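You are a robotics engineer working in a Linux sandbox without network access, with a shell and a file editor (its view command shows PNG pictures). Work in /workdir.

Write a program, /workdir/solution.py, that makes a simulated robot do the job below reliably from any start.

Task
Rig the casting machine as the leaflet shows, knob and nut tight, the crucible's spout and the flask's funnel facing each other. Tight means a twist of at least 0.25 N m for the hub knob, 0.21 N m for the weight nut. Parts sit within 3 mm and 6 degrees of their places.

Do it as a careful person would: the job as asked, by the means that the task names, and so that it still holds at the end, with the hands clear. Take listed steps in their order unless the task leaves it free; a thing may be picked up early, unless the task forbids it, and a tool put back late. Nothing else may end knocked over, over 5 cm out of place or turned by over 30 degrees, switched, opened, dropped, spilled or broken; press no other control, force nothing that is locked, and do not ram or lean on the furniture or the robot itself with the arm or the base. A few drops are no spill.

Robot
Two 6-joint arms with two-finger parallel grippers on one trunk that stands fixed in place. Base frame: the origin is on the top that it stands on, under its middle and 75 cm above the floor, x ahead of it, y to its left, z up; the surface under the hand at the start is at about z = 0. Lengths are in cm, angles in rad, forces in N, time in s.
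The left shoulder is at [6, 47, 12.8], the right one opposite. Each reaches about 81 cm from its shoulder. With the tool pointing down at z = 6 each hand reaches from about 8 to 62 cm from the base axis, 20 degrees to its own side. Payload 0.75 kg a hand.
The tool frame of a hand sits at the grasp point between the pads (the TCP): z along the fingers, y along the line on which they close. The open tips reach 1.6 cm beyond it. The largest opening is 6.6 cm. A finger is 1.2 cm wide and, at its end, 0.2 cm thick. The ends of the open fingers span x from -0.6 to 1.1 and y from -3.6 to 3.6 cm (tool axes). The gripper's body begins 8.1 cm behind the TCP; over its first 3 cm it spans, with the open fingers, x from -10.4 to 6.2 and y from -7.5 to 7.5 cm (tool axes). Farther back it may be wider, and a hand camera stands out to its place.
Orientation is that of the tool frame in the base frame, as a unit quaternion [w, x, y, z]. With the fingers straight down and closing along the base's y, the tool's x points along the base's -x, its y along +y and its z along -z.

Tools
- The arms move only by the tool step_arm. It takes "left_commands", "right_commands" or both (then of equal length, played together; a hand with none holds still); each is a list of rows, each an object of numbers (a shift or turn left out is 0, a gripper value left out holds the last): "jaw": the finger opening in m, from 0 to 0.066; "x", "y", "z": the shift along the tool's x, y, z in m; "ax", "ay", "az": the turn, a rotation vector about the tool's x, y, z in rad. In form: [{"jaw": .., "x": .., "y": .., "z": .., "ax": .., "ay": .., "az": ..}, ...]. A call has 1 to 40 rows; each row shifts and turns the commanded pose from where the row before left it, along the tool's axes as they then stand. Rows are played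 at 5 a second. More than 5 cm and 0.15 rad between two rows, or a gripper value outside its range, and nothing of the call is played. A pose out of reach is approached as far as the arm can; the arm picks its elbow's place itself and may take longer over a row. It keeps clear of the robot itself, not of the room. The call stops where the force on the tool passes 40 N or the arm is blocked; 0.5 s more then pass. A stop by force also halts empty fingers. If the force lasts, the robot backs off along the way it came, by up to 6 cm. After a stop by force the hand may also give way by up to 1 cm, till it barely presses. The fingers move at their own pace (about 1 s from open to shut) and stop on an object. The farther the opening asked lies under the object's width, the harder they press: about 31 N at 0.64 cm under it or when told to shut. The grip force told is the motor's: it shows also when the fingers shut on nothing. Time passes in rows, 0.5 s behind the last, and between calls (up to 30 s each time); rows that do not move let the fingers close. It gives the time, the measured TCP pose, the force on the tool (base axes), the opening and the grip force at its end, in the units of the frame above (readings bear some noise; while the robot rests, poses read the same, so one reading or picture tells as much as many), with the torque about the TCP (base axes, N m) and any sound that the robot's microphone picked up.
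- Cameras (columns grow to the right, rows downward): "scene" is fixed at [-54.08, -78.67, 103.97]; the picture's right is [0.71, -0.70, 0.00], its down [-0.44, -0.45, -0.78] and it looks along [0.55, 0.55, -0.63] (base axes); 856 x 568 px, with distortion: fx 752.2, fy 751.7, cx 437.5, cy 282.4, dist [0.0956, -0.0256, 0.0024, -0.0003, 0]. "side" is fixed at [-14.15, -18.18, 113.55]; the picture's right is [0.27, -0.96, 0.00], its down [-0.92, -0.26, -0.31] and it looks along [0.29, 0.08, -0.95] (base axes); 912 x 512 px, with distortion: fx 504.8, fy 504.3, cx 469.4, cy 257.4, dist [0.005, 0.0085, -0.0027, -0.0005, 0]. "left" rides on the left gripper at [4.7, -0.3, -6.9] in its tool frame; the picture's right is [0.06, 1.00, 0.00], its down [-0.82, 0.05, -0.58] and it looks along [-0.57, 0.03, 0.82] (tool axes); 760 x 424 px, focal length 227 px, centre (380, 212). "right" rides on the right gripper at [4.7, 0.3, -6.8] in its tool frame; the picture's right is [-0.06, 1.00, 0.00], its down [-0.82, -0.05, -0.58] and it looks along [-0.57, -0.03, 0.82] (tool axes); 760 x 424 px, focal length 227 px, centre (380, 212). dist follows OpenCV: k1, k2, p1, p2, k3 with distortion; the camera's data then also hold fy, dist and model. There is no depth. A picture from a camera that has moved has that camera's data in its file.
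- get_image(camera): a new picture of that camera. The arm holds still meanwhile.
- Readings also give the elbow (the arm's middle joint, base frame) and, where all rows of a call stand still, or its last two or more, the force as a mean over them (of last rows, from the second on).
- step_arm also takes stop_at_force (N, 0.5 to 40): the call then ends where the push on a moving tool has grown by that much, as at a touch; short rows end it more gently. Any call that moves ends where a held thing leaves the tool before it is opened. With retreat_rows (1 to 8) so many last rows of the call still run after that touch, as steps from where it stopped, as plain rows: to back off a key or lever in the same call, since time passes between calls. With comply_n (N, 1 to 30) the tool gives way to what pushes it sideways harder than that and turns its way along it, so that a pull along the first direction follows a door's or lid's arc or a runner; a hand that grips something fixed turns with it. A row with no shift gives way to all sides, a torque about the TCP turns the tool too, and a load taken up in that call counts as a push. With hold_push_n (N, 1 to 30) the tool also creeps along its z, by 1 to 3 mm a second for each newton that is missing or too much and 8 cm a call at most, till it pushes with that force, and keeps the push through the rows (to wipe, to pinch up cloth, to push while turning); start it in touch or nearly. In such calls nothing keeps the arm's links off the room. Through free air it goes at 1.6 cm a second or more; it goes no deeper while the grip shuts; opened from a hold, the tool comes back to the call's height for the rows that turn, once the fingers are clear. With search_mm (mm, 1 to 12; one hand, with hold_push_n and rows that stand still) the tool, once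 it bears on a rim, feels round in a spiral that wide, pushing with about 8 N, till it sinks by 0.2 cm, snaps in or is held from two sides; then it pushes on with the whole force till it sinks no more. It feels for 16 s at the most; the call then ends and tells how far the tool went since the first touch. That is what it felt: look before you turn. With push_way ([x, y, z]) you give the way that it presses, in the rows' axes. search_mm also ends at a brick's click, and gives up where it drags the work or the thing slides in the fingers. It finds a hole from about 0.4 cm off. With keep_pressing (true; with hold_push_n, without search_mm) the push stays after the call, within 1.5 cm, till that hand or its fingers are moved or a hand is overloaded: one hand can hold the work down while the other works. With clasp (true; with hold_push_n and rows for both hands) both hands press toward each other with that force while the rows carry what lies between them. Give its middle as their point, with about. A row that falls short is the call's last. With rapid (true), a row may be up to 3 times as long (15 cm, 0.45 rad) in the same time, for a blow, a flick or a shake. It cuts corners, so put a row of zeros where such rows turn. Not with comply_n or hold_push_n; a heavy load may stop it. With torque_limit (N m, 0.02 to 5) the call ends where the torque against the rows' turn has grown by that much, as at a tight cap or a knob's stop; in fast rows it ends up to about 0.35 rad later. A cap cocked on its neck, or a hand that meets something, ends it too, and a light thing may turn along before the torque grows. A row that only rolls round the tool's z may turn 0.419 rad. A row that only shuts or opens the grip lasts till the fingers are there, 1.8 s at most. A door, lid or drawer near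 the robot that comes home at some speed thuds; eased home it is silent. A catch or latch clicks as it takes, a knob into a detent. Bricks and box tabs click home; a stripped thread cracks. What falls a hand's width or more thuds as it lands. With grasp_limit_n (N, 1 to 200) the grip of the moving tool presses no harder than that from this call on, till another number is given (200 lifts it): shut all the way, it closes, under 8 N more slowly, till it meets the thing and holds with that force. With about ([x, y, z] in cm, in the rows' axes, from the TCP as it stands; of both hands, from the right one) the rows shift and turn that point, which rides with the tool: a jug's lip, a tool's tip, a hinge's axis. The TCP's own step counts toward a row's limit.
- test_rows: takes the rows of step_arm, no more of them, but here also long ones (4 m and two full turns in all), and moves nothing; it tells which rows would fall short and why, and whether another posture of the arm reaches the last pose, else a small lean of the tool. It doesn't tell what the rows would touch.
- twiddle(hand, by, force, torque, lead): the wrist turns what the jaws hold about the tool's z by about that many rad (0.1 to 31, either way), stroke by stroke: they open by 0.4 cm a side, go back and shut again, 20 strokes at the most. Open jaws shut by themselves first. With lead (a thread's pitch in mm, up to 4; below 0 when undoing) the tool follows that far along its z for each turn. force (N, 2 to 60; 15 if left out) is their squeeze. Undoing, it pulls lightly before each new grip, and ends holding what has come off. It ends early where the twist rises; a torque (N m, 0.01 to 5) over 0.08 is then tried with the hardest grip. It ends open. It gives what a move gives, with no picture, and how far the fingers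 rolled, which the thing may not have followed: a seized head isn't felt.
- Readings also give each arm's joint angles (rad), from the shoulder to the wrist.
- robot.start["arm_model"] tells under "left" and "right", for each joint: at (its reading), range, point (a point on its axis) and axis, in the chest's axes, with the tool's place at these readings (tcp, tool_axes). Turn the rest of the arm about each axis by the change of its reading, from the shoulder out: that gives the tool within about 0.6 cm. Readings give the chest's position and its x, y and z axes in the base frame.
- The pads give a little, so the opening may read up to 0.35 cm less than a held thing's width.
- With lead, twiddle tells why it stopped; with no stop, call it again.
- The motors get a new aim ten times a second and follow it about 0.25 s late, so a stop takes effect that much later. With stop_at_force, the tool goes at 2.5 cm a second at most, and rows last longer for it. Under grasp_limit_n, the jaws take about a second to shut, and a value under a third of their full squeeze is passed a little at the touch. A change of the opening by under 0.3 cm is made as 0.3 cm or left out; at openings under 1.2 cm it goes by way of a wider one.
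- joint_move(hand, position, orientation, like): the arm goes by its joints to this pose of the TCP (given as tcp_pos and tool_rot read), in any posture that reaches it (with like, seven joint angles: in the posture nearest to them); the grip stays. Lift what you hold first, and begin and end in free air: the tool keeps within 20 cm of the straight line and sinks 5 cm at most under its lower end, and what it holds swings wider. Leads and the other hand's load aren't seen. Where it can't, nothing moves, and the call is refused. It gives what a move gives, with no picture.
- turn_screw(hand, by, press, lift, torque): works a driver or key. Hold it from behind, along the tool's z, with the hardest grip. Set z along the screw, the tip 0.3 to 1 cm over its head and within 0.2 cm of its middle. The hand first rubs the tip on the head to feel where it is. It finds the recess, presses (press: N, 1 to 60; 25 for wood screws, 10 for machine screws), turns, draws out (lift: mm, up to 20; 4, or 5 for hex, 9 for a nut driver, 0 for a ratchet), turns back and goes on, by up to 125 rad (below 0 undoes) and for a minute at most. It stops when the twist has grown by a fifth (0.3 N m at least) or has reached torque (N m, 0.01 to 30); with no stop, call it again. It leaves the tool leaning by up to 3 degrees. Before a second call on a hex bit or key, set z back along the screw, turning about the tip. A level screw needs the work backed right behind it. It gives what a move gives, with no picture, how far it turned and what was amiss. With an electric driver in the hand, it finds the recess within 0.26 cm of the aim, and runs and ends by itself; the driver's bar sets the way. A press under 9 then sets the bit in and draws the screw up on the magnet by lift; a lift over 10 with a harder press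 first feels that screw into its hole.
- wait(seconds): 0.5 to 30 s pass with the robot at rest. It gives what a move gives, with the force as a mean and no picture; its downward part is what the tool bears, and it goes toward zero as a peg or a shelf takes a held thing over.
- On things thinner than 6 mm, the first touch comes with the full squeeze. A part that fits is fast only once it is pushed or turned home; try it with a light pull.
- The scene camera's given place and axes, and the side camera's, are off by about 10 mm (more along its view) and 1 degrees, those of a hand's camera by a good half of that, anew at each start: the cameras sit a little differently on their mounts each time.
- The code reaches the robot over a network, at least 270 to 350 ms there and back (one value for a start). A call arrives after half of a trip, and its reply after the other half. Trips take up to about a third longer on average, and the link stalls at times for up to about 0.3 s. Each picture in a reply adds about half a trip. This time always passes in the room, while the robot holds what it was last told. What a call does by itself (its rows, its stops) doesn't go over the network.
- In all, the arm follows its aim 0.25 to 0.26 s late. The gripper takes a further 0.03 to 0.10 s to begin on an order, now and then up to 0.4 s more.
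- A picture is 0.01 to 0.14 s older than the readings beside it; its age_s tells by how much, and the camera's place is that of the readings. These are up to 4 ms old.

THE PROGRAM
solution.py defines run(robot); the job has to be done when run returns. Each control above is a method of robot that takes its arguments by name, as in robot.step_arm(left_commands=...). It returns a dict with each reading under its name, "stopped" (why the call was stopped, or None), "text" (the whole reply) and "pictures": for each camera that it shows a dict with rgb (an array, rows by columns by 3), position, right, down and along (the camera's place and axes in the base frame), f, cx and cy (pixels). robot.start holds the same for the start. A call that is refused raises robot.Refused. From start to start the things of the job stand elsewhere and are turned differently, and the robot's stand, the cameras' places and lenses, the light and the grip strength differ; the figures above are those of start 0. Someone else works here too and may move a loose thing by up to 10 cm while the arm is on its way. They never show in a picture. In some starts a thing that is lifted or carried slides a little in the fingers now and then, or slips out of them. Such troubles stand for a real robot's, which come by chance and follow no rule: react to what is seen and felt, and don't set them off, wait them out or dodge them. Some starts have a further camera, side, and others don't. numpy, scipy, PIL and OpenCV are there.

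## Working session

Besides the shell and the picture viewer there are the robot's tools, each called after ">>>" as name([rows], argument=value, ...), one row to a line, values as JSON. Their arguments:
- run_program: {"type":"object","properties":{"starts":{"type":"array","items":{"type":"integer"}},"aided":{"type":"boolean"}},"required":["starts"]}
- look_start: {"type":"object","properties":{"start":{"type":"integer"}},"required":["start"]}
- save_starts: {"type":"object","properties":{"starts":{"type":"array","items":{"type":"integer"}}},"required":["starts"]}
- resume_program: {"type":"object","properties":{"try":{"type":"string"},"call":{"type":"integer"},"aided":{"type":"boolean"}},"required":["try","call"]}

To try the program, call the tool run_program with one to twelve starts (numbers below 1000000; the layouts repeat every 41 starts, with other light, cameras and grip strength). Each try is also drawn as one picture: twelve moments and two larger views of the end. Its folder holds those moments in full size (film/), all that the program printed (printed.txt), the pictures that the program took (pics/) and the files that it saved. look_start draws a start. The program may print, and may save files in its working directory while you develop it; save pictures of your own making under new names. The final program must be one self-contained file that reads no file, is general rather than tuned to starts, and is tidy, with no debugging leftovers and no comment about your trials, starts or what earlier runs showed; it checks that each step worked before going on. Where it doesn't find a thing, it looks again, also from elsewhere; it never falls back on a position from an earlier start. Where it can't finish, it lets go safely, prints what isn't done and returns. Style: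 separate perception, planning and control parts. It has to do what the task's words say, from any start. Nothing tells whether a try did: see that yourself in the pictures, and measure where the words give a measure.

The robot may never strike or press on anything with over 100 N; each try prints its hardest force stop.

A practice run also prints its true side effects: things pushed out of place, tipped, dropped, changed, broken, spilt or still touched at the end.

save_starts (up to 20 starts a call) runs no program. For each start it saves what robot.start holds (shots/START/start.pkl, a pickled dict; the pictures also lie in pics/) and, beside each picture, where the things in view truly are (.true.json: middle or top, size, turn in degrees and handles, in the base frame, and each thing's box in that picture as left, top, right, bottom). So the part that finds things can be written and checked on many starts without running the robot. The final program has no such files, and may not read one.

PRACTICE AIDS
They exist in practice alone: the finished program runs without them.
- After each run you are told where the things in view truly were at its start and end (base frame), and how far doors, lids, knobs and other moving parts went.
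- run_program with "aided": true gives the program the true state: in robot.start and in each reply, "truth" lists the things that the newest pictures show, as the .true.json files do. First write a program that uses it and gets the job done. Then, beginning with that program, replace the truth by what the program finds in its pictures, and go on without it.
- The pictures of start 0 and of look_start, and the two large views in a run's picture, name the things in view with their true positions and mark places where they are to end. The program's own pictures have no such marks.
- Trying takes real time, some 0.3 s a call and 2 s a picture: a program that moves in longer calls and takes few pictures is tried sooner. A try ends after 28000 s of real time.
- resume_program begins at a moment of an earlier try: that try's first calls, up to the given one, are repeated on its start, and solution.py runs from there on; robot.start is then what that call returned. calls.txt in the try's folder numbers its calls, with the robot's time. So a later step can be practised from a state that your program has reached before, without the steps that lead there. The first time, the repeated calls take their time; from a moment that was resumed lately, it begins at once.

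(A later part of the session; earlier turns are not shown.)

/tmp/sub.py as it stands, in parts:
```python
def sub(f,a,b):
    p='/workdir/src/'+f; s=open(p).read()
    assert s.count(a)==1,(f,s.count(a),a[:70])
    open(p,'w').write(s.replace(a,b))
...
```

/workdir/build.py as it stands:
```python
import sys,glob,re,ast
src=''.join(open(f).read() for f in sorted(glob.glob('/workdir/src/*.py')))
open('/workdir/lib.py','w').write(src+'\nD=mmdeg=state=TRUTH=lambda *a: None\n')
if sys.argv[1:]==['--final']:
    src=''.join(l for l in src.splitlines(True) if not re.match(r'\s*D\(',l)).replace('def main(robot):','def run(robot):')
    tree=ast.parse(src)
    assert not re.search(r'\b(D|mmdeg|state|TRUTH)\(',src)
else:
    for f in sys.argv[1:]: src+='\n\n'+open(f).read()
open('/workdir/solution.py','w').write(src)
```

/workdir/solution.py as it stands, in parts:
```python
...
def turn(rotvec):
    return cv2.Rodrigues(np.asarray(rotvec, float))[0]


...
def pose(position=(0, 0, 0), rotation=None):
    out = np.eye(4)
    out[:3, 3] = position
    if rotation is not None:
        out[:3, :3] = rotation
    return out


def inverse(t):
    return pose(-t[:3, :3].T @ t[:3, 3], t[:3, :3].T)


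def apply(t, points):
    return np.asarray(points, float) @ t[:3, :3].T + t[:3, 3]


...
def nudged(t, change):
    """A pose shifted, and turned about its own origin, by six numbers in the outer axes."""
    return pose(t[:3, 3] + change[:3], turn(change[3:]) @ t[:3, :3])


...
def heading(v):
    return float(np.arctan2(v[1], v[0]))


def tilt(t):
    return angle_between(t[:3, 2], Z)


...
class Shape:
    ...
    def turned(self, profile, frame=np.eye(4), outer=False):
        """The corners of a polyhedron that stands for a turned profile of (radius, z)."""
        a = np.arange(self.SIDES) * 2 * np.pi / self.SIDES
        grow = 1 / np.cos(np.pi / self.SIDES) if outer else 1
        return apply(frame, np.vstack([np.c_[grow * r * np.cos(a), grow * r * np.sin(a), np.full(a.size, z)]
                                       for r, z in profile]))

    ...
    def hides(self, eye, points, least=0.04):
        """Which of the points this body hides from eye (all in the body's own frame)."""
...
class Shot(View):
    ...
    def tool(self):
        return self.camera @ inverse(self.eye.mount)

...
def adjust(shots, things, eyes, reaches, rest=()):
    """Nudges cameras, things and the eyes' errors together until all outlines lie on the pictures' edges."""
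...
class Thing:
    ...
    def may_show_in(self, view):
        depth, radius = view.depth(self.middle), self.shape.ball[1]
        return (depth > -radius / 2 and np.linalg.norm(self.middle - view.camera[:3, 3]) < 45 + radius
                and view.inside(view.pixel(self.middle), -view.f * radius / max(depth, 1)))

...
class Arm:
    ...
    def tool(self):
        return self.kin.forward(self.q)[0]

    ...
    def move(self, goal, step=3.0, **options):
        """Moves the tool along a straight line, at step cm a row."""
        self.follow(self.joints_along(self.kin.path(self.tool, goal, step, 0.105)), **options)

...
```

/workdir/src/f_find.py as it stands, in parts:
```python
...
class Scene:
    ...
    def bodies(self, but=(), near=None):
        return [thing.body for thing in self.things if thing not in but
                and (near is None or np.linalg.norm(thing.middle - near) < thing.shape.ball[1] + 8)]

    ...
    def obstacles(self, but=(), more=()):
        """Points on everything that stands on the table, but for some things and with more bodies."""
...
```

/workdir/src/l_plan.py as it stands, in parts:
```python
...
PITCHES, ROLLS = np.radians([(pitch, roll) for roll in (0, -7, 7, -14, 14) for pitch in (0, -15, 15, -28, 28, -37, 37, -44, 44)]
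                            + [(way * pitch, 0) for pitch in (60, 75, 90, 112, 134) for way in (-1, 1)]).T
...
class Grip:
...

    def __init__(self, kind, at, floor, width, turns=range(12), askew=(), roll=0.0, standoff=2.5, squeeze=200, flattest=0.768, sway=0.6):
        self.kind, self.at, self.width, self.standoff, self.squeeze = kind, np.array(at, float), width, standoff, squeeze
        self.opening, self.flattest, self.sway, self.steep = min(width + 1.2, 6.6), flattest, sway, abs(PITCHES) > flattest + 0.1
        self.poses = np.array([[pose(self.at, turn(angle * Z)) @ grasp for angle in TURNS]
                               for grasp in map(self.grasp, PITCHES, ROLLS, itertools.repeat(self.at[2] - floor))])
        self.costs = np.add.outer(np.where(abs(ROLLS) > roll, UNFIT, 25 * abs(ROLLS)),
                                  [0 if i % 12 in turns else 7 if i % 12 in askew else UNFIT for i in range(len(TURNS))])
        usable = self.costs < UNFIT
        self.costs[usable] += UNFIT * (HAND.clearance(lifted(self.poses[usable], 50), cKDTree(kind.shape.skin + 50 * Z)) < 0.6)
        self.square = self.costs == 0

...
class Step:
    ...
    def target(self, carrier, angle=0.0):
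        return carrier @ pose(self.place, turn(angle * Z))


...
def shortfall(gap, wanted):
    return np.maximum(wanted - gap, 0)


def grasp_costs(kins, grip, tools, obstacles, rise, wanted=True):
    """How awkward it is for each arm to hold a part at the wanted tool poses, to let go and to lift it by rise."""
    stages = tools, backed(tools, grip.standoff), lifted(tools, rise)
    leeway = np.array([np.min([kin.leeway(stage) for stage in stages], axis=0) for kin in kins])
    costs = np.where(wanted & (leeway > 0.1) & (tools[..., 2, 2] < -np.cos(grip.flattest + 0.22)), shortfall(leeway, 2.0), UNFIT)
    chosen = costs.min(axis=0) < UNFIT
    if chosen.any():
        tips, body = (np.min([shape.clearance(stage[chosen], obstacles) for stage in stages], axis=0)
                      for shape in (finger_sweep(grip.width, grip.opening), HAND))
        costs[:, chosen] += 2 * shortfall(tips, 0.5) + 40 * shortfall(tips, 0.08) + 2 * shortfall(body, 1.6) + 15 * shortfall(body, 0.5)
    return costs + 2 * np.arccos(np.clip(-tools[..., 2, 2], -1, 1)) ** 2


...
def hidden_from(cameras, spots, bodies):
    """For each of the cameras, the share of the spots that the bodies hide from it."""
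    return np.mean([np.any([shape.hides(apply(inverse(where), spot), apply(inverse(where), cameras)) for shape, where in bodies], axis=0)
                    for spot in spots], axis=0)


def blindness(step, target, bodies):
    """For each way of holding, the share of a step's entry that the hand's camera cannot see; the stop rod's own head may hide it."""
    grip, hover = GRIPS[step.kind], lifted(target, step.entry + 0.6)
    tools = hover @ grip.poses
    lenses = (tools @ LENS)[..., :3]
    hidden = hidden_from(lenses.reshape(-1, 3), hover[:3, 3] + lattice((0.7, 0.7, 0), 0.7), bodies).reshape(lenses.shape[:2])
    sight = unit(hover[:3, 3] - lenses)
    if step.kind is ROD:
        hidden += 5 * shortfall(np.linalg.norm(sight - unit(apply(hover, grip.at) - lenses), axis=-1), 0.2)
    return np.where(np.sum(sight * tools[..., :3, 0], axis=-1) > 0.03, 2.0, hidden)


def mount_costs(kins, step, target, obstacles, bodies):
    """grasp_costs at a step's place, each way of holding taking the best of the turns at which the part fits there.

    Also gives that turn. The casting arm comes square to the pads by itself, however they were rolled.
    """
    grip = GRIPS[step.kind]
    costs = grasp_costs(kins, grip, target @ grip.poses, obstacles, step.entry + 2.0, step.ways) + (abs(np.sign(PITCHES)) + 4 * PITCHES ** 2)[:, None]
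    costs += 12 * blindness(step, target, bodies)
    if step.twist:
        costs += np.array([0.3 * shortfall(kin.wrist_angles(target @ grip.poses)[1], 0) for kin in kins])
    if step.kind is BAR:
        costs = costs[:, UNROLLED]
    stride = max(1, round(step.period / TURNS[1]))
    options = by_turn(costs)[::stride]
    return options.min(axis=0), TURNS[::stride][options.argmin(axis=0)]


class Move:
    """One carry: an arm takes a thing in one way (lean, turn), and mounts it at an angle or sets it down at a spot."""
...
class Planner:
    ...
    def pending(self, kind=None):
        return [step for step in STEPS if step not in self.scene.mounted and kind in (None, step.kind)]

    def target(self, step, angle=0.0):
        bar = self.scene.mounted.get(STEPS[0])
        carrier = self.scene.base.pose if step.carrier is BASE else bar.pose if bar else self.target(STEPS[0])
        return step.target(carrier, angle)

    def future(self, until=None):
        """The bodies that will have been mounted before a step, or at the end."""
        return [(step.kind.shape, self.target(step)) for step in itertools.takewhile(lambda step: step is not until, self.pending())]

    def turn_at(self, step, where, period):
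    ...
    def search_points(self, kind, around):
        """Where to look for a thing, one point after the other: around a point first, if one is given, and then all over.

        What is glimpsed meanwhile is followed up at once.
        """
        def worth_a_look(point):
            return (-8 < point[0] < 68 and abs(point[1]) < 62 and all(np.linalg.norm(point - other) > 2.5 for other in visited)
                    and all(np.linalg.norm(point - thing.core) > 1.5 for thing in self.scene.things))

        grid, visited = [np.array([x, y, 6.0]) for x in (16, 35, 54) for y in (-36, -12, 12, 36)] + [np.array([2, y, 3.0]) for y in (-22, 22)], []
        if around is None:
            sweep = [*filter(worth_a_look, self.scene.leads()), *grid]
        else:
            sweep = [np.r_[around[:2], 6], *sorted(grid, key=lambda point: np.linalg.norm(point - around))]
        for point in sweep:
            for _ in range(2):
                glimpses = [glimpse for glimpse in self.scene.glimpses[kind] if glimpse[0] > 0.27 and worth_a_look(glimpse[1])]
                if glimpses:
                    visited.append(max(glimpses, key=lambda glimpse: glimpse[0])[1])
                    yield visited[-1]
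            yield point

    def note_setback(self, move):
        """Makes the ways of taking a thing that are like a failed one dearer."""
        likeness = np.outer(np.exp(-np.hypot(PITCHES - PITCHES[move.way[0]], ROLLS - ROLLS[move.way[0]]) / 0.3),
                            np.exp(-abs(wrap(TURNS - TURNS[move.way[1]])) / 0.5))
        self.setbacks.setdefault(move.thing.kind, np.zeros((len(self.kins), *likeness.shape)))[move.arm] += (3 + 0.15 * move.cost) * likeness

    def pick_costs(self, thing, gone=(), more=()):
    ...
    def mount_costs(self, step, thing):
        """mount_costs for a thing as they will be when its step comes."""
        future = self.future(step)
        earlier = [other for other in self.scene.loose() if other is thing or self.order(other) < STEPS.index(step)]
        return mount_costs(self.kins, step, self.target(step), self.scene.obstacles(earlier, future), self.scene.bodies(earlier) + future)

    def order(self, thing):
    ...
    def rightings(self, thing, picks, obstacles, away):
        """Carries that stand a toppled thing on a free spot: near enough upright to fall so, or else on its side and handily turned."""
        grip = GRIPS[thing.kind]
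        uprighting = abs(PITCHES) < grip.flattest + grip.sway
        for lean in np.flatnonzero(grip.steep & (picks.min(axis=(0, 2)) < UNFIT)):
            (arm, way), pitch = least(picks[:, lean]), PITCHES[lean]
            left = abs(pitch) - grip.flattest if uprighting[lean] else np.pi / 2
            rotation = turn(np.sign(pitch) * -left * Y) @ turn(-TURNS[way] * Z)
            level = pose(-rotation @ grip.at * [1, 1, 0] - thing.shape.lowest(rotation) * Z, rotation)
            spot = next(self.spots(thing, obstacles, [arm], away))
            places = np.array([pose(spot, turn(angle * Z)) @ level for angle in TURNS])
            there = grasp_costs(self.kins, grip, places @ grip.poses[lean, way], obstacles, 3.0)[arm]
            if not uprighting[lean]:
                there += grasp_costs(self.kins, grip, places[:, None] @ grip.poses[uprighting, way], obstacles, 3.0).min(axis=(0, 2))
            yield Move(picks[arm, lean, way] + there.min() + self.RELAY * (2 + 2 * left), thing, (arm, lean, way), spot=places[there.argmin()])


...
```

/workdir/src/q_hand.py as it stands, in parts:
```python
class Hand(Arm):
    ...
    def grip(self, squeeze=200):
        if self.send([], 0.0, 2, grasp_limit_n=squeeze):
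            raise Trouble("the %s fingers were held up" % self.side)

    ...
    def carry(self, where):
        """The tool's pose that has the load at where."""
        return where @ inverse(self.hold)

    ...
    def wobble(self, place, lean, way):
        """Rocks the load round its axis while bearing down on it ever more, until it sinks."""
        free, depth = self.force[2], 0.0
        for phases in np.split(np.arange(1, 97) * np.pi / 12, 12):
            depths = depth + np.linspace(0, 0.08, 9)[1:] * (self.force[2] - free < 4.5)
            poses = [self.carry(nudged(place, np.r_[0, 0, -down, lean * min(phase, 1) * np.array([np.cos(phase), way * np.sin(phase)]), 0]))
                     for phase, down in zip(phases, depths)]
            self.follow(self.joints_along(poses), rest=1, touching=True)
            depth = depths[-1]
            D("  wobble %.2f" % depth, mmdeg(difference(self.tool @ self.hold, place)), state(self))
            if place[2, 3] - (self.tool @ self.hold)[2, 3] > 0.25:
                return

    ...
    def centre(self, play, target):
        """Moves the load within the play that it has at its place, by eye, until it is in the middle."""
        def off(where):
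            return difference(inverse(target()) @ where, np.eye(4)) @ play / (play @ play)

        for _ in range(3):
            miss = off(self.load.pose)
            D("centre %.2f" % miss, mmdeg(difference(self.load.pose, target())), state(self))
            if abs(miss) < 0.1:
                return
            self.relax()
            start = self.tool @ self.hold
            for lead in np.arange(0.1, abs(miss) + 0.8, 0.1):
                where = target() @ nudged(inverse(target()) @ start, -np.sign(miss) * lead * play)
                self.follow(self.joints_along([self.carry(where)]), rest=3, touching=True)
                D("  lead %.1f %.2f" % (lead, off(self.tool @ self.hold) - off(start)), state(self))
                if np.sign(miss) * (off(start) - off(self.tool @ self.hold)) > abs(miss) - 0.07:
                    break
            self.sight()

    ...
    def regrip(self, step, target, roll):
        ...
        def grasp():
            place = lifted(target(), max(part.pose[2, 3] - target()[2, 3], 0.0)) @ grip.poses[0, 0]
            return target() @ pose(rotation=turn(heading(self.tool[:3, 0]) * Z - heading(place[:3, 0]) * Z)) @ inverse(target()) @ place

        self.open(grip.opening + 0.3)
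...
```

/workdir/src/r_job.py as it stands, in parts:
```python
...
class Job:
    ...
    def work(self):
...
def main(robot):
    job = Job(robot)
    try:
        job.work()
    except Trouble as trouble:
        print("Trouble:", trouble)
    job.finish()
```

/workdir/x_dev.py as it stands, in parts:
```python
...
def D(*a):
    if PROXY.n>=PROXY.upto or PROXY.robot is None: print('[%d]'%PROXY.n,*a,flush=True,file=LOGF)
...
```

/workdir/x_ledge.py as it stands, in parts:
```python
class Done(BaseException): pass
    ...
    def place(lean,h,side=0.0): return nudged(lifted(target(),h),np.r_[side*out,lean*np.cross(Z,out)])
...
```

```bash
cd /workdir && cat src/g_track.py src/e_scene.py src/f_find.py
```

```text
def slid_along(view, shape, fit, others):
    """A fit of a long thing, or a clearly better one that has it lie elsewhere along its own length."""
    guess = slide([view], shape, fit.pose, lattice((11, 0.3, 0.3), 0.15, fit.pose[:3, :3]), others)[0]
    other = fit_edges([view], shape, guess, [0.3] * 3 + [0.05] * 3, others, (5, 3, 2))
    return other if other.support > fit.support + 0.08 and evidence(other) > evidence(fit) else fit


def fit_loose(scene, thing, shot, reach):
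    """Fits a thing that is known to within reach, and notes its pose if it is still there."""
    others, lean = scene.bodies(but=[thing], near=thing.middle), 0.1 if 0.02 < tilt(thing.pose) and abs(thing.pose[2, 2]) > 0.15 else 0.01
    guess = slide([shot], thing.shape, thing.pose, lattice((reach, reach, reach / 2), reach / 8), others)[0]
    fit = fit_edges([shot], thing.shape, guess, [reach / 2, reach / 2, reach / 4, lean, lean, 0.1], others, (5, 3, 2),
                    prior=thing.pose, about=thing.core)
    judge_colour([shot], thing.kind, fit, others)
    D("  loose", thing.kind.name, "sup %.2f cov %.2f n %d" % (fit.support, fit.cover, fit.count), mmdeg(difference(fit.pose, thing.pose)))
    if fit.support < 0.45 or fit.cover < 0.4 or fit.count < 30:
        return False
    if thing.kind is BAR and slid_along(shot, thing.shape, fit, others) is not fit:
        return False
    if np.linalg.norm(difference(find_turn([shot], thing.kind, fit.pose, others), fit.pose)) > 0.25:
        return False
    thing.pose = fit.pose
    return True


def fit_held(scene, thing, shot, holds, known):
    """A held thing's pose in the tool's frame; it was at one of holds, but may have slid or swung between the pads.

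    known tells whether that hold was itself found in a picture.
    """
    view, shape, pinch = shot.from_tool(), thing.shape, np.array([PAD, 0, 1.0])
    others = [(body, inverse(shot.tool) @ where) for body, where in scene.bodies([thing], near=shot.tool[:3, 3])]
    sigma, reaches = ([0.03] * 3 + [0.01] * 3, (3, 2)) if known else ([0.15, 0.08, 0.1, 0.02, 0.05, 0.03], (7, 4, 2))
    steady = max((fit_edges([view], shape, hold, sigma, others, reaches, about=pinch) for hold in holds), key=evidence)
    swings = [pose(pinch, turn(angle * Y)) @ pose(-pinch) @ holds[-1] for angle in np.arange(-0.6, 0.61, 0.1)]
    trials = [slide([view], shape, guess, lattice((1.2, 0.1, 1.2), 0.08), others, min(steady.count / 2, 60)) for guess in swings]
    moved = max((fit_edges([view], shape, guess, [0.3, 0.05, 0.3, 0.02, 0.2, 0.03], others, (4, 3, 2), about=pinch)
                 for guess, _ in sorted(trials, key=lambda trial: -trial[1])[:3]), key=evidence)
    D("  held sup %.2f n %d" % (steady.support, steady.count), mmdeg(difference(steady.pose, holds[0])), "moved %.2f n %d" % (moved.support, moved.count), mmdeg(difference(moved.pose, holds[0])))
    doubt = 0.08 + 0.1 * min(np.linalg.norm(difference(moved.pose, steady.pose)[:3]) / 0.3, 1)
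    fit = moved if evidence(moved) > evidence(steady) + doubt * steady.count + 3 else steady
    return slid_along(view, shape, fit, others) if thing.kind is BAR and fit.support < 0.7 else fit


def fit_machine(scene, shot, shaky=False):
    """Moves the machine to where this shot shows its base and arm, or else its other parts; tells whether it does.

    shaky tells that the casting arm may have moved on the hub; once the knob clamps it, it lies flat there.
    """
    machine, bar, believed = [scene.base, *scene.mounted.values()], scene.mounted.get(STEPS[0]), shot.camera
    if any(step.twist for step in scene.mounted):
        bar.pose, shaky = STEPS[0].target(scene.base.pose, heading((inverse(scene.base.pose) @ bar.pose)[:3, 0])), False
    shot.sigma = np.array([0.2] * 3 + [0.005] * 3)
    for frame in (machine[:2], machine):
        for thing in frame:
            shift, lean = (1e-3, 1e-4) if thing is scene.base else (0.07, 0.025) if shaky and thing is bar else (0.01, 0.002)
            thing.expect(*[shift] * 3, *[lean] * 3)
        matches = adjust([shot], frame, [], (9, 5, 3, 2), [thing for thing in scene.things if thing not in frame and thing.may_show_in(shot)])
        support = sum(match.support(thing.pose) * match.count for thing, match in matches) / max(sum(m.count for _, m in matches), 60)
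        change, shot.camera = believed @ inverse(shot.camera), believed
        D("  machine %.2f" % support, [(m.count, round(m.support(t.pose), 2)) for t, m in matches], mmdeg(difference(change @ machine[0].pose, machine[0].pose)), mmdeg(difference(bar.pose, bar.expected)) if bar else "")
        if support > 0.4:
            for thing in machine:
                thing.pose = change @ thing.pose
            return True
    return False


def fit_mounted(scene, thing, shots, place):
    """Fits a part that was let go at or over its place; tells whether it shows there."""
    others = scene.bodies(but=[thing], near=thing.middle)
    guesses = [place, thing.pose, slide(shots, thing.shape, place, lattice((0.4, 0.4, 2), 0.08) + [0, 0, 1.5], others)[0],
               slide(shots, thing.shape, shifted(place, (thing.pose - place)[:3, 3]), lattice(1.0, 0.1), others)[0]]
    fits = [fit_edges(shots, thing.shape, guess, [0.15, 0.15, 0.15, 0.05, 0.05, 0.05], others, (5, 3, 2)) for guess in guesses]
    fit = max(fits, key=lambda found: found.support + 0.04 * (found is fits[0]))
    judge_colour(shots, thing.kind, fit, others)
    D("  mounted", thing.kind.name, "cov %.2f" % fit.cover, [("%.2f" % f.support, f.count, mmdeg(difference(f.pose, place))) for f in fits])
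    if fit.support < 0.47 or fit.cover < 0.3:
        return False
    thing.pose = find_turn(shots, CRUCIBLE, fit.pose, others) if thing.kind is CRUCIBLE else fit.pose
    return True


def find_funnel(scene, flask, shot):
    """Turns the flask's pose so that its funnel is at -x, if the shot shows either end; the other end is plain."""
    way = np.sign((shot.camera[:3, 3] - flask.core) @ flask.pose[:3, 0])
    spots = lattice((0, 1.9, 1.9), 0.15)
    spots = spots[np.linalg.norm(spots, axis=1) < 1.9]
    points = apply(flask.pose, spots + way * FLASK_END * X)
    shown = shot.inside(shot.pixel(points)) & ~shot.hidden(points, scene.bodies(but=[flask]))
    if shown.mean() < 0.7 or way * unit(shot.camera[:3, 3] - points.mean(axis=0)) @ flask.pose[:3, 0] < 0.35:
        return
    light, ramp = np.log(shot.light(shot.pixel(points[shown])[None])[0].mean(axis=1) + 0.005), spots[shown] + X
    roughness = np.std(light - ramp @ np.linalg.lstsq(ramp, light, rcond=None)[0])
    D("  funnel", way, "%.3f" % roughness, shown.mean())
    if not 0.1 < roughness < 0.15:
        flask.pose, flask.ends_known = flask.pose @ pose(rotation=turn(np.pi * Z * ((roughness > 0.15) == (way > 0)))), True


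class Thing:
    """One body in the room: its pose, and what is expected of that pose."""

    def __init__(self, kind, where):
        self.kind, self.shape, self.pose = kind, kind.shape, where
        lean = 0.3 if tilt(where) > 0.005 else 0.005
        self.ends_known = kind is not FLASK
        self.expected, self.sigma = where, np.array([3, 3, 3, lean, lean, 0.3])

    @property
    def body(self):
        return self.shape, self.pose

    @property
    def core(self):
        return apply(self.pose, self.kind.core)

    @property
    def middle(self):
        return apply(self.pose, self.shape.ball[0])

    def may_show_in(self, view):
        depth, radius = view.depth(self.middle), self.shape.ball[1]
        return (depth > -radius / 2 and np.linalg.norm(self.middle - view.camera[:3, 3]) < 45 + radius
                and view.inside(view.pixel(self.middle), -view.f * radius / max(depth, 1)))

    def expect(self, *sigma):
        self.expected, self.sigma = self.pose, np.array(sigma, float)

    def prior(self):
        return self.sigma, difference(self.expected, self.pose)

    def nudge(self, change):
        self.pose = nudged(self.pose, change)


SLIGHT, TOPPLED = [0.35], [0.7, 1.1, 1.57]
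LOOSE, FLAT = np.array([1, 1, 1, 0.3, 0.3, 0.3]), np.array([1, 1, 1, 1e-3, 1e-3, 0.3])


class Plan:
    """A grid over the table top, onto which pictures are laid."""

    PITCH = 0.5
    LOW, HIGH = np.array([-10.0, -76.0]), np.array([74.0, 82.0])
    SPOTS = np.dstack(np.meshgrid(*map(np.arange, LOW, HIGH, (PITCH, PITCH)), indexing="ij"))
    FARTHEST = 55.0

    def __init__(self, shots, known):
        """What the known things cover in the shots is left out."""
        self.shots = shots
        self.colours = [shot.colours * ~shot.silhouette([thing.body for thing in known], 2) for shot in shots]

    @classmethod
    def cells(cls, points):
        cells = np.round((points[..., :2] - cls.LOW) / cls.PITCH).astype(int)
        return tuple(np.moveaxis(np.clip(cells, 0, np.array(cls.SPOTS.shape[:2]) - 1), -1, 0))

    def layer(self, z):
        """The colour flags that each shot shows at each spot at the height z."""
        points = np.dstack([self.SPOTS, np.full(self.SPOTS.shape[:2], z)])
        return np.array([shot.look_up(colours, points) * (np.linalg.norm(points - shot.camera[:3, 3], axis=2) < self.FARTHEST)
                         for shot, colours in zip(self.shots, self.colours)])

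    def share(self, colour, z):
        """The share of the shots that show the colour at each spot at the height z."""
        flags = self.layer(z)
        return (((flags & colour) > 0).sum(axis=0) / ((flags > 0).sum(axis=0) + 0.25)).astype(np.float32)

    def patches(self, kind, levels, count, within=True):
        """The places, with their turns, that look most like a patch of this kind's colour and size at one of the levels."""
        length, width = kind.patch
        yaws = np.arange(0, np.pi, 0.04) if length > 2 * width else [0.0]
        offsets = lattice((length / 2 + 2, length / 2 + 2, 0), self.PITCH)
        shares, responses = [self.share(kind.colour, z) for z in levels], []
        for yaw in yaws:
            along, across = np.abs(offsets @ turn(yaw * Z))[:, :2].T
            outside = np.hypot(np.maximum(along - (length - width) / 2, 0), across) - width / 2
            core, rim = outside < 0.1, (outside > 0.6) & (outside < 2)
            kernel = (core / core.sum() - 0.8 * rim / rim.sum()).reshape(int(len(offsets) ** 0.5), -1).T
            responses += [cv2.filter2D(share, -1, kernel) for share in shares]
        response, best = np.max(responses, axis=0) * within, np.argmax(responses, axis=0)
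        for _ in range(count):
            peak = np.unravel_index(np.argmax(response), response.shape)
            if response[peak] < 0.12:
                return
            yield np.r_[self.SPOTS[peak], levels[best[peak] % len(levels)]], yaws[best[peak] // len(levels)]
            response[np.linalg.norm(self.SPOTS - self.SPOTS[peak], axis=2) < max(0.4 * length, 2.5)] = 0


def attitudes(kind, yaw, tilts):
    """Rotations in which a thing may lie, leaning by each of the tilts."""
    if kind is BAR:
        return [turn((yaw + end) * Z) @ turn(way * lean * X) for end in (0, np.pi) for lean in tilts for way in {1, -1 if lean else 1}]
    yaws = np.arange(0, kind.period - 0.01, np.pi / 12) if kind.period else [0.0]
    leans = [lean * np.array([np.cos(a), np.sin(a), 0]) for lean in tilts
             for a in np.linspace(0, 2 * np.pi, max(1, round((48 if kind is ROD else 13) * np.sin(lean))), endpoint=False)]
    return [turn(lean) @ turn(yaw * Z) for lean in leans for yaw in yaws]


def share_in(colour, shots, points, others):
    """The share of the visible points that have a colour."""
    flags = np.concatenate([shot.look_up(shot.colours, points[~shot.hidden(points, others)]) for shot in shots])
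    return ((flags & colour) > 0).sum() / max((flags > 0).sum(), 10)


def judge_colour(shots, kind, fit, others):
    """Notes a fit's cover. The shaft of a stop rod that has fallen over has faint edges, so its colour counts as support."""
    skin = kind.shape.skin[kind.shape.skin[:, 2] > ROD_SHAFT] if kind is ROD else kind.shape.skin
    middle = skin.mean(axis=0)
    fit.cover = share_in(kind.colour, shots, apply(fit.pose, middle + 0.85 * (skin[::len(skin) // 150 + 1] - middle)), others)
    if kind is ROD and tilt(fit.pose) > 1:
        fit.support += 0.2 * share_in(GREY, shots, apply(fit.pose, np.outer(np.arange(0.5, ROD_SHAFT, 0.2), Z)), others)


def best_views(shots, point, count):
    """The shots that show a point from nearest by."""
    around = point + lattice(1.5, (1.5, 1.5, 3))
    merits = [(shot.look_up(shot.colours, around) > 0).mean() / np.linalg.norm(shot.camera[:3, 3] - point) for shot in shots]
    return [shots[i] for i in np.argsort(merits)[::-1][:count] if merits[i] > 0.006]


def examine(shots, kind, spot, yaw, tilts, others=()):
    """Fits a thing of this kind to what shows at a spot; gives the likeliest Fit."""
    shape, large = kind.shape, kind.patch[0] > 10
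    shots, rise = best_views(shots, spot, 8 if large else 5), 0.76 if spot[2] == kind.level else 1.51
    shifts = (lattice((4, 1.2, rise), (0.4, 0.2, 0.25), turn(yaw * Z)) if kind is BAR else
              lattice((3.6, 3.6, rise), (0.3, 0.3, 1.5)) if large else lattice((1.4, 1.4, rise), (0.2, 0.2, 0.3)))
    trials = []
    for rotation in attitudes(kind, yaw, tilts):
        x, y, z = spot - rotation @ kind.core
        trials.append(slide(shots[:3], shape, pose([x, y, max(0.6 - shape.lowest(rotation), z - 1.2)], rotation), shifts, others))
    fits = [Fit(pose(spot))]
    for guess, _ in sorted(trials, key=lambda trial: -trial[1])[:5]:
        if large:
            guess = fit_edges(shots, shape, guess, [1, 1, 2, 0.2, 0.2, 0.2], others, (14, 10, 6, 4)).pose
        if kind is BAR:
            guess = slide(shots, shape, guess, lattice((6, 0.3, 0.3), 0.15, guess[:3, :3]), others)[0]
        fits.append(fit_edges(shots, shape, guess, LOOSE, others, (5, 3, 2)))
    return settle(shots, kind, max(fits, key=lambda fit: fit.support), others)


def find_turn(shots, kind, where, others):
    """A thing's pose, turned about its axis to where its telltale shows best, if it has one."""
    if not kind.telltale:
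        return where
    feature, count = kind.telltale
    guesses = [where @ pose(rotation=turn(angle * Z)) for angle in np.arange(count) * kind.period / count]
    sigma = [1e-3] * 5 + [0.1 if count > 2 else 1e-3]
    fits = [fit_edges(shots, feature, guess, sigma, [*others, (kind.shape, guess)], (4, 2)) for guess in guesses]
    D("  turn", [round(evidence(f)) for f in fits])
    return max(fits, key=lambda fit: evidence(fit) + 3 * (fit is fits[0])).pose


def settle(shots, kind, fit, others):
    """The fit with its colour judged, or one that has the thing lie flat if that is about as good."""
    where = fit.pose
    if kind is FLASK:
        where = fit.pose = pose(where[:3, 3], turn(swing(where[:3, 2], Z - where[2, 0] * where[:3, 0])) @ where[:3, :3])
    if fit.count and tilt(where) < 0.5 and kind is not BASE:
        top = pose([0, 0, kind.shape.hulls[0][:, 2].max() * (kind is not FLASK)])
        guess = nudged(where @ top, np.r_[0, 0, 0, swing(where[:3, 2], Z)]) @ inverse(top)
        flat = fit_edges(shots, kind.shape, guess, FLAT, others, (4, 3, 2))
        fit = flat if flat.support > fit.support - 0.05 else fit
    if fit.support > 0.5:
        fit.pose = find_turn(shots[:3], kind, fit.pose, others)
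    if fit.count:
        judge_colour(shots, kind, fit, others)
    return fit


def plausibility(kind, fit):
    """A fit's support, less some for lying upside down or sunk into the table."""
    floor = fit.pose[2, 3] + kind.shape.lowest(fit.pose[:3, :3])
    return fit.support - 0.04 * (tilt(fit.pose) > 2) - 0.4 * max(-0.2 - floor, 0)


def opened(mask, *size):
    return cv2.morphologyEx(mask.astype(np.uint8), cv2.MORPH_OPEN, np.ones(size)) > 0


def grown(mask, *size):
    return cv2.dilate(mask.astype(np.uint8), np.ones(size)) > 0


def clutter(shots, known, top):
    """How high the things stand, at each spot of the plan, that are neither the base nor a part.

    What a shot shows bare table through is free, and so is what lies over a broad wooden board.
    Whatever stands up from such a board may be thin and tall, and whatever stands wide across
    the far side is a leaflet that leans back.
    """
    plan = Plan(shots, known)
    wooden = ~grown(~grown(plan.share(WOOD, 1.0) > 0.4, 11, 11), 11, 11)
    boards = grown(opened(wooden, 15, 15), 5, 5)
    for i, colours in enumerate(plan.colours):
        bare, low = (~grown((colours & flags) == 0, 4, 4) for flags in (BARE, BARE | WOOD))
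        plan.colours[i] = (colours & SEEN) * ((colours & BARE) == 0) + BARE * bare + WOOD * low

    def filled(z, free):
        flags = np.bitwise_or.reduce(plan.layer(z))
        return ((flags & SEEN) > 0) & ((flags & free) == 0)

    taken = np.zeros_like(top)
    for thing in known:
        taken[Plan.cells(apply(thing.pose, thing.shape.skin))] = True
    taken = grown(taken, 3, 3)
    foot = (opened(filled(0.4, BARE) & ~taken, 3, 3) | filled(0.8, BARE) & wooden) & (top | (Plan.SPOTS[..., 0] > 0))
    heights, stack = np.where(foot | opened(wooden, 15, 15), 1.0, 0.0), foot & ~taken
    for z in np.arange(1.6, 18, 0.8):
        stack = opened(foot & grown(stack, 3, 3) & np.where(boards | (z > 2.5), filled(z, WOOD), filled(z, BARE)), 3, 3)
        heights[stack] = z + 0.4
    heights[opened((heights > 3.5) & boards, 3, 3)] = 17
    cards = grown(opened(filled(1.6, WOOD) & (Plan.SPOTS[..., 0] > 30), 9, 49), 9, 5) & foot
    return np.where(cards, np.minimum(CARD_SLOPE * Plan.PITCH * np.cumsum(cards, axis=0), CARD_HEIGHT), heights)


class Scene:
    """What is known of the room: the base, the parts, and whatever else stands on the table."""

    def __init__(self, eyes):
        self.eyes, self.things, self.base, self.mounted = eyes, [], None, {}
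        self.top = np.ones(Plan.SPOTS.shape[:2], bool)
        self.heights, self.unseen = np.zeros(self.top.shape), np.zeros_like(self.top)
        self.survey, self.surveyed, self.glimpses = [], [], collections.defaultdict(list)

    def all_of(self, kind):
        return [thing for thing in self.things if thing.kind is kind]

    def loose(self, kind=None):
        return [thing for thing in self.things[1:] if kind in (None, thing.kind) and thing not in self.mounted.values()]

    def bodies(self, but=(), near=None):
        return [thing.body for thing in self.things if thing not in but
                and (near is None or np.linalg.norm(thing.middle - near) < thing.shape.ball[1] + 8)]

    def missing(self):
        return [kind for kind in PARTS if len(self.all_of(kind)) < kind.count]

    def obstacles(self, but=(), more=()):
        """Points on everything that stands on the table, but for some things and with more bodies."""
        beside = cv2.erode(self.heights, np.ones((3, 3)))
        points = [np.c_[Plan.SPOTS[self.heights > 0], self.heights[self.heights > 0]]]
        for z in np.arange(0.5, CARD_HEIGHT, 1.0):
            side = (self.heights > z) & (beside < z)
            points.append(np.c_[Plan.SPOTS[side], np.full(side.sum(), z)])
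        points += [apply(where, shape.skin) for shape, where in self.bodies(but) + list(more)]
        return cKDTree(np.vstack(points))

    def find_base(self, shots):
        """Finds the base in each shot by itself, and learns the arms' errors from that; gives the shots that show it."""
        fits = {}
        for shot in shots:
            for spot, yaw in Plan([shot], []).patches(BASE, [2.0], 2):
                fit = examine([shot], BASE, spot, yaw, [0])
                if fit.support > 0.5 and fit.cover > 0.4 and fit.count > 200:
                    fits[shot] = fit
                    break
        agreeing = [[shot for shot in fits if np.all(abs(difference(fits[shot].pose, fit.pose)) < [7, 7, 7, 0.25, 0.25, 0.25])]
                    for fit in fits.values()]
        showing = max(agreeing, key=len, default=[])
        if showing:
            first = fits[showing[0]].pose
            self.base = Thing(BASE, pose(first[:3, 3] * [1, 1, 0], turn(heading(first[:3, 0]) * Z)))
            self.base.sigma = np.array([9, 9, 0.01, 1e-3, 1e-3, 1])
            self.things = [self.base]
            for shot in showing:
                shot.camera = self.base.pose @ inverse(fits[shot].pose) @ shot.camera
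            adjust(showing, self.things, self.eyes, (2, 2))
            for shot in set(shots) - set(showing):
                shot.camera = shot.eye.camera(shot.q)
        return showing

    def find_top(self, shots):
        """Finds how far the table top goes."""
        bare = cv2.morphologyEx((Plan(shots, []).share(BARE, 0) > 0.5).astype(np.uint8), cv2.MORPH_OPEN, np.ones((7, 7)))
        _, labels, stats, _ = cv2.connectedComponentsWithStats(bare)
        wide = bare * (stats[labels, cv2.CC_STAT_AREA] * Plan.PITCH ** 2 > 150).astype(np.uint8)
        self.top = cv2.fillConvexPoly(np.zeros_like(bare), cv2.convexHull(cv2.findNonZero(wide)), 1) > 0

    def find_clutter(self, found):
        """Maps what else the survey's shots show on the table, now that more things are found.

        The room under a raised casting arm counts as taken until it is seen.
        """
        self.surveyed += map(copy.copy, found)
        self.heights = np.where(self.unseen, self.heights, clutter(self.survey, self.surveyed, self.top))
        for bar in (thing for thing in found if thing.kind is BAR):
            under = apply(bar.pose, lattice((16, 2.6, 0), 0.25) + 1.8 * X)
            under = under[under[:, 2] > self.heights[Plan.cells(under)] + 0.3]
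            self.heights[Plan.cells(under)], self.unseen[Plan.cells(under)] = np.minimum(under[:, 2], 1.2), True

    def leads(self):
        """The places of small things that are not known as parts."""
        _, _, stats, middles = cv2.connectedComponentsWithStats(((self.heights > 0) & self.top).astype(np.uint8))
        areas = stats[:, cv2.CC_STAT_AREA] * Plan.PITCH ** 2
        return np.pad(Plan.LOW + Plan.PITCH * middles[(areas > 3) & (areas < 50), ::-1], ((0, 0), (0, 1)), constant_values=3)

    def watch(self, shot):
        """Frees the spots not seen so far at which a shot shows the bare table."""
        if self.unseen.any():
            spots = np.pad(Plan.SPOTS[self.unseen], ((0, 0), (0, 1)), constant_values=0.3)
            spots = spots[shot.look_up(~grown((shot.colours & BARE) == 0, 6, 6), spots)]
            self.heights[Plan.cells(spots)], self.unseen[Plan.cells(spots)] = 0, False

    def find_parts(self, shots, kinds, likely, unlikely, within=True, levels=(), hunches=()):
        """Adds the things of these kinds that the shots show, and gives them; notes those that they only seem to show.

        Each is sought at the hunches (place, turn), and on the table or at the levels. It is tried
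        upright and at the likely tilts; at the unlikely ones only where that fails.
        """
        before = len(self.things)
        for kind in kinds:
            doubtful, wanted = [], kind.count - len(self.all_of(kind))
            plan = Plan(shots, [thing for thing in self.things if not levels or thing.kind.colour == kind.colour])
            for spot, yaw in itertools.chain(hunches, plan.patches(kind, [kind.level, *levels], wanted + 5, self.top & within)):
                fit = examine(shots, kind, spot, yaw, [0, *SLIGHT] if kind is BAR else [0], self.bodies(near=spot))
                if fit.support > 0.62 and self.credible(kind, fit):
                    fit = self.leaning(shots, kind, fit, spot, [lean for lean in likely if lean > 3 or not kind.period])
                    self.things.append(Thing(kind, fit.pose))
                elif fit.cover > 0.5 or levels or max(likely) > 3:
                    doubtful.append((fit, spot, 0 if levels else -fit.support * fit.cover))
                if len(self.all_of(kind)) == kind.count:
                    break
            for fit, spot, _ in sorted(doubtful, key=lambda doubt: doubt[2])[:wanted + 1 + len(hunches)]:
                if len(self.all_of(kind)) < kind.count:
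                    fit = self.leaning(shots, kind, fit, spot, likely + unlikely)
                    if self.credible(kind, fit):
                        self.things.append(Thing(kind, fit.pose))
            if len(self.all_of(kind)) == kind.count:
                self.glimpses[kind].clear()
        return self.things[before:]

    def refine(self, shots):
        """Fits the things, the cameras and the arms' errors to all the shots together."""
        adjust(shots, self.things, self.eyes, (6, 4, 3))
        for i, thing in enumerate(self.things):
            if thing is not self.base:
                views, others = best_views(shots, thing.core, 6), self.bodies(but=[thing])
                fit = fit_edges(views, thing.shape, thing.pose, LOOSE, others, (3, 2))
                self.things[i] = Thing(thing.kind, settle(views, thing.kind, fit, others).pose)
        adjust(shots, self.things, self.eyes, (2, 2))

    def leaning(self, shots, kind, fit, spot, tilts):
        """The better of a fit and one that has the thing lean by one of the tilts; both are noted as glimpses."""
        tilts = [lean for lean in tilts if lean < kind.steepest]
        other = examine(shots, kind, spot, 0, tilts, self.bodies(near=spot)) if tilts else fit
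        self.glimpses[kind] += [(seen.support * seen.cover, apply(seen.pose, kind.core)) for seen in (fit, other)]
        return other if plausibility(kind, other) > plausibility(kind, fit) + 0.02 and self.credible(kind, other) else fit

    def credible(self, kind, fit):
        taken = any(np.linalg.norm(thing.core - apply(fit.pose, kind.core)) < 1.5 for thing in self.things)
        floor = fit.pose[2, 3] + kind.shape.lowest(fit.pose[:3, :3])
        shown = fit.support > 0.55 and fit.count > 90 or fit.support > 0.46 and fit.count > 400 and fit.cover > 0.8
        return (shown and fit.cover > 0.55 and -0.6 < floor < 14 and not taken
                and (floor < 2.5 or self.obstacles().query(apply(fit.pose, kind.shape.skin))[0].min() < 1.0))
```

```bash
cd /workdir && cat > /tmp/e.py <<'E'
from sub import *
sub('f_find.py','''        return [turn((yaw + end) * Z) @ turn(way * lean * X) for end in (0, np.pi) for lean in tilts for way in {1, -1 if lean else 1}]
''','''        return [turn((yaw + end) * Z) @ turn(way * lean * X)
                for end in (0, np.pi) for lean in tilts for way in {1, -1 if lean else 1}]
''')
sub('g_track.py','''    others, lean = scene.bodies(but=[thing], near=thing.middle), 0.1 if 0.02 < tilt(thing.pose) and abs(thing.pose[2, 2]) > 0.15 else 0.01
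''','''    others = scene.bodies(but=[thing], near=thing.middle)
    lean = 0.1 if 0.02 < tilt(thing.pose) and abs(thing.pose[2, 2]) > 0.15 else 0.01
''')
sub('g_track.py','''        matches = adjust([shot], frame, [], (9, 5, 3, 2), [thing for thing in scene.things if thing not in frame and thing.may_show_in(shot)])
        support = sum(match.support(thing.pose) * match.count for thing, match in matches) / max(sum(m.count for _, m in matches), 60)
''','''        others = [thing for thing in scene.things if thing not in frame and thing.may_show_in(shot)]
        matches = adjust([shot], frame, [], (9, 5, 3, 2), others)
        count = max(sum(match.count for _, match in matches), 60)
        support = sum(match.support(thing.pose) * match.count for thing, match in matches) / count
''')
sub('l_plan.py','''roll=0.0, standoff=2.5, squeeze=200, flattest=0.768, sway=0.6):''','''roll=0.0, standoff=2.5, squeeze=200,
                 flattest=0.768, sway=0.6):''')
sub('l_plan.py','''        costs[:, chosen] += 2 * shortfall(tips, 0.5) + 40 * shortfall(tips, 0.08) + 2 * shortfall(body, 1.6) + 15 * shortfall(body, 0.5)
''','''        costs[:, chosen] += (2 * shortfall(tips, 0.5) + 40 * shortfall(tips, 0.08)
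                             + 2 * shortfall(body, 1.6) + 15 * shortfall(body, 0.5))
''')
sub('l_plan.py','''    return np.mean([np.any([shape.hides(apply(inverse(where), spot), apply(inverse(where), cameras)) for shape, where in bodies], axis=0)
                    for spot in spots], axis=0)
''','''    hidden = [[shape.hides(apply(inverse(where), spot), apply(inverse(where), cameras)) for shape, where in bodies]
              for spot in spots]
    return np.mean([np.any(by_body, axis=0) for by_body in hidden], axis=0)
''')
sub('l_plan.py','''    """For each way of holding, the share of a step's entry that the hand's camera cannot see; the stop rod's own head may hide it."""
''','''    """For each way of holding, the share of a step's entry that the hand's camera cannot see.

    The stop rod's own head may hide it.
    """
''')
sub('l_plan.py','''step.entry + 2.0, step.ways) + (abs(np.sign(PITCHES)) + 4 * PITCHES ** 2)[:, None]
    costs += 12 * blindness(step, target, bodies)
''','''step.entry + 2.0, step.ways)
    costs += (abs(np.sign(PITCHES)) + 4 * PITCHES ** 2)[:, None] + 12 * blindness(step, target, bodies)
''')
sub('l_plan.py','''        return [(step.kind.shape, self.target(step)) for step in itertools.takewhile(lambda step: step is not until, self.pending())]
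''','''        steps = itertools.takewhile(lambda step: step is not until, self.pending())
        return [(step.kind.shape, self.target(step)) for step in steps]
''')
sub('l_plan.py','''        grid, visited = [np.array([x, y, 6.0]) for x in (16, 35, 54) for y in (-36, -12, 12, 36)] + [np.array([2, y, 3.0]) for y in (-22, 22)], []
''','''        visited, grid = [], [np.array([x, y, 6.0]) for x in (16, 35, 54) for y in (-36, -12, 12, 36)]
        grid += [np.array([2, y, 3.0]) for y in (-22, 22)]
''')
sub('l_plan.py','''        self.setbacks.setdefault(move.thing.kind, np.zeros((len(self.kins), *likeness.shape)))[move.arm] += (3 + 0.15 * move.cost) * likeness
''','''        setbacks = self.setbacks.setdefault(move.thing.kind, np.zeros((len(self.kins), *likeness.shape)))
        setbacks[move.arm] += (3 + 0.15 * move.cost) * likeness
''')
sub('l_plan.py','''        return mount_costs(self.kins, step, self.target(step), self.scene.obstacles(earlier, future), self.scene.bodies(earlier) + future)
''','''        obstacles, bodies = self.scene.obstacles(earlier, future), self.scene.bodies(earlier) + future
        return mount_costs(self.kins, step, self.target(step), obstacles, bodies)
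''')
sub('l_plan.py','''        """Carries that stand a toppled thing on a free spot: near enough upright to fall so, or else on its side and handily turned."""
''','''        """Carries that put a toppled thing on a free spot.

        It is left near enough upright to fall so, or else on its side and handily turned.
        """
''')
sub('l_plan.py','''                there += grasp_costs(self.kins, grip, places[:, None] @ grip.poses[uprighting, way], obstacles, 3.0).min(axis=(0, 2))
            yield Move(picks[arm, lean, way] + there.min() + self.RELAY * (2 + 2 * left), thing, (arm, lean, way), spot=places[there.argmin()])
''','''                onward = places[:, None] @ grip.poses[uprighting, way]
                there += grasp_costs(self.kins, grip, onward, obstacles, 3.0).min(axis=(0, 2))
            cost = picks[arm, lean, way] + there.min() + self.RELAY * (2 + 2 * left)
            yield Move(cost, thing, (arm, lean, way), spot=places[there.argmin()])
''')
sub('q_hand.py','''            poses = [self.carry(nudged(place, np.r_[0, 0, -down, lean * min(phase, 1) * np.array([np.cos(phase), way * np.sin(phase)]), 0]))
                     for phase, down in zip(phases, depths)]
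''','''            leans = lean * np.minimum(phases, 1)[:, None] * np.c_[np.cos(phases), way * np.sin(phases)]
            poses = [self.carry(nudged(place, np.r_[0, 0, -down, tipping, 0])) for tipping, down in zip(leans, depths)]
''')
sub('q_hand.py','''            return target() @ pose(rotation=turn(heading(self.tool[:3, 0]) * Z - heading(place[:3, 0]) * Z)) @ inverse(target()) @ place
''','''            yaw = heading(self.tool[:3, 0]) - heading(place[:3, 0])
            return target() @ pose(rotation=turn(yaw * Z)) @ inverse(target()) @ place
''')
sub('q_hand.py','if abs(miss) < 0.1:','if abs(miss) < 0.08:')
sub('q_hand.py','> abs(miss) - 0.07:','> abs(miss) - 0.05:')
sub('r_job.py','''        job.work()
    except Trouble as trouble:
        print("Trouble:", trouble)
''','''        job.work()
    except Exception as trouble:
        print("Trouble:", trouble)
        D("Error", traceback.format_exc())
''')
E
./py /tmp/e.py && python3 build.py --final && python3 lint.py && awk 'length>130' solution.py | wc -l && python3 build.py x_dev.py && ./py offplan.py 0 | tail -15
```

```text
never read: ['run']
lines 2566 over 120: 52 over 130: 0 max 130
0
0 arm 1 wash 2 knob 4 weig 0 weig 1 weig 3(28,0) nut 3 carr 4 crad>16(44,0) crad 0 flas 1 cruc 2(-15,0) rod 1 5s
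```

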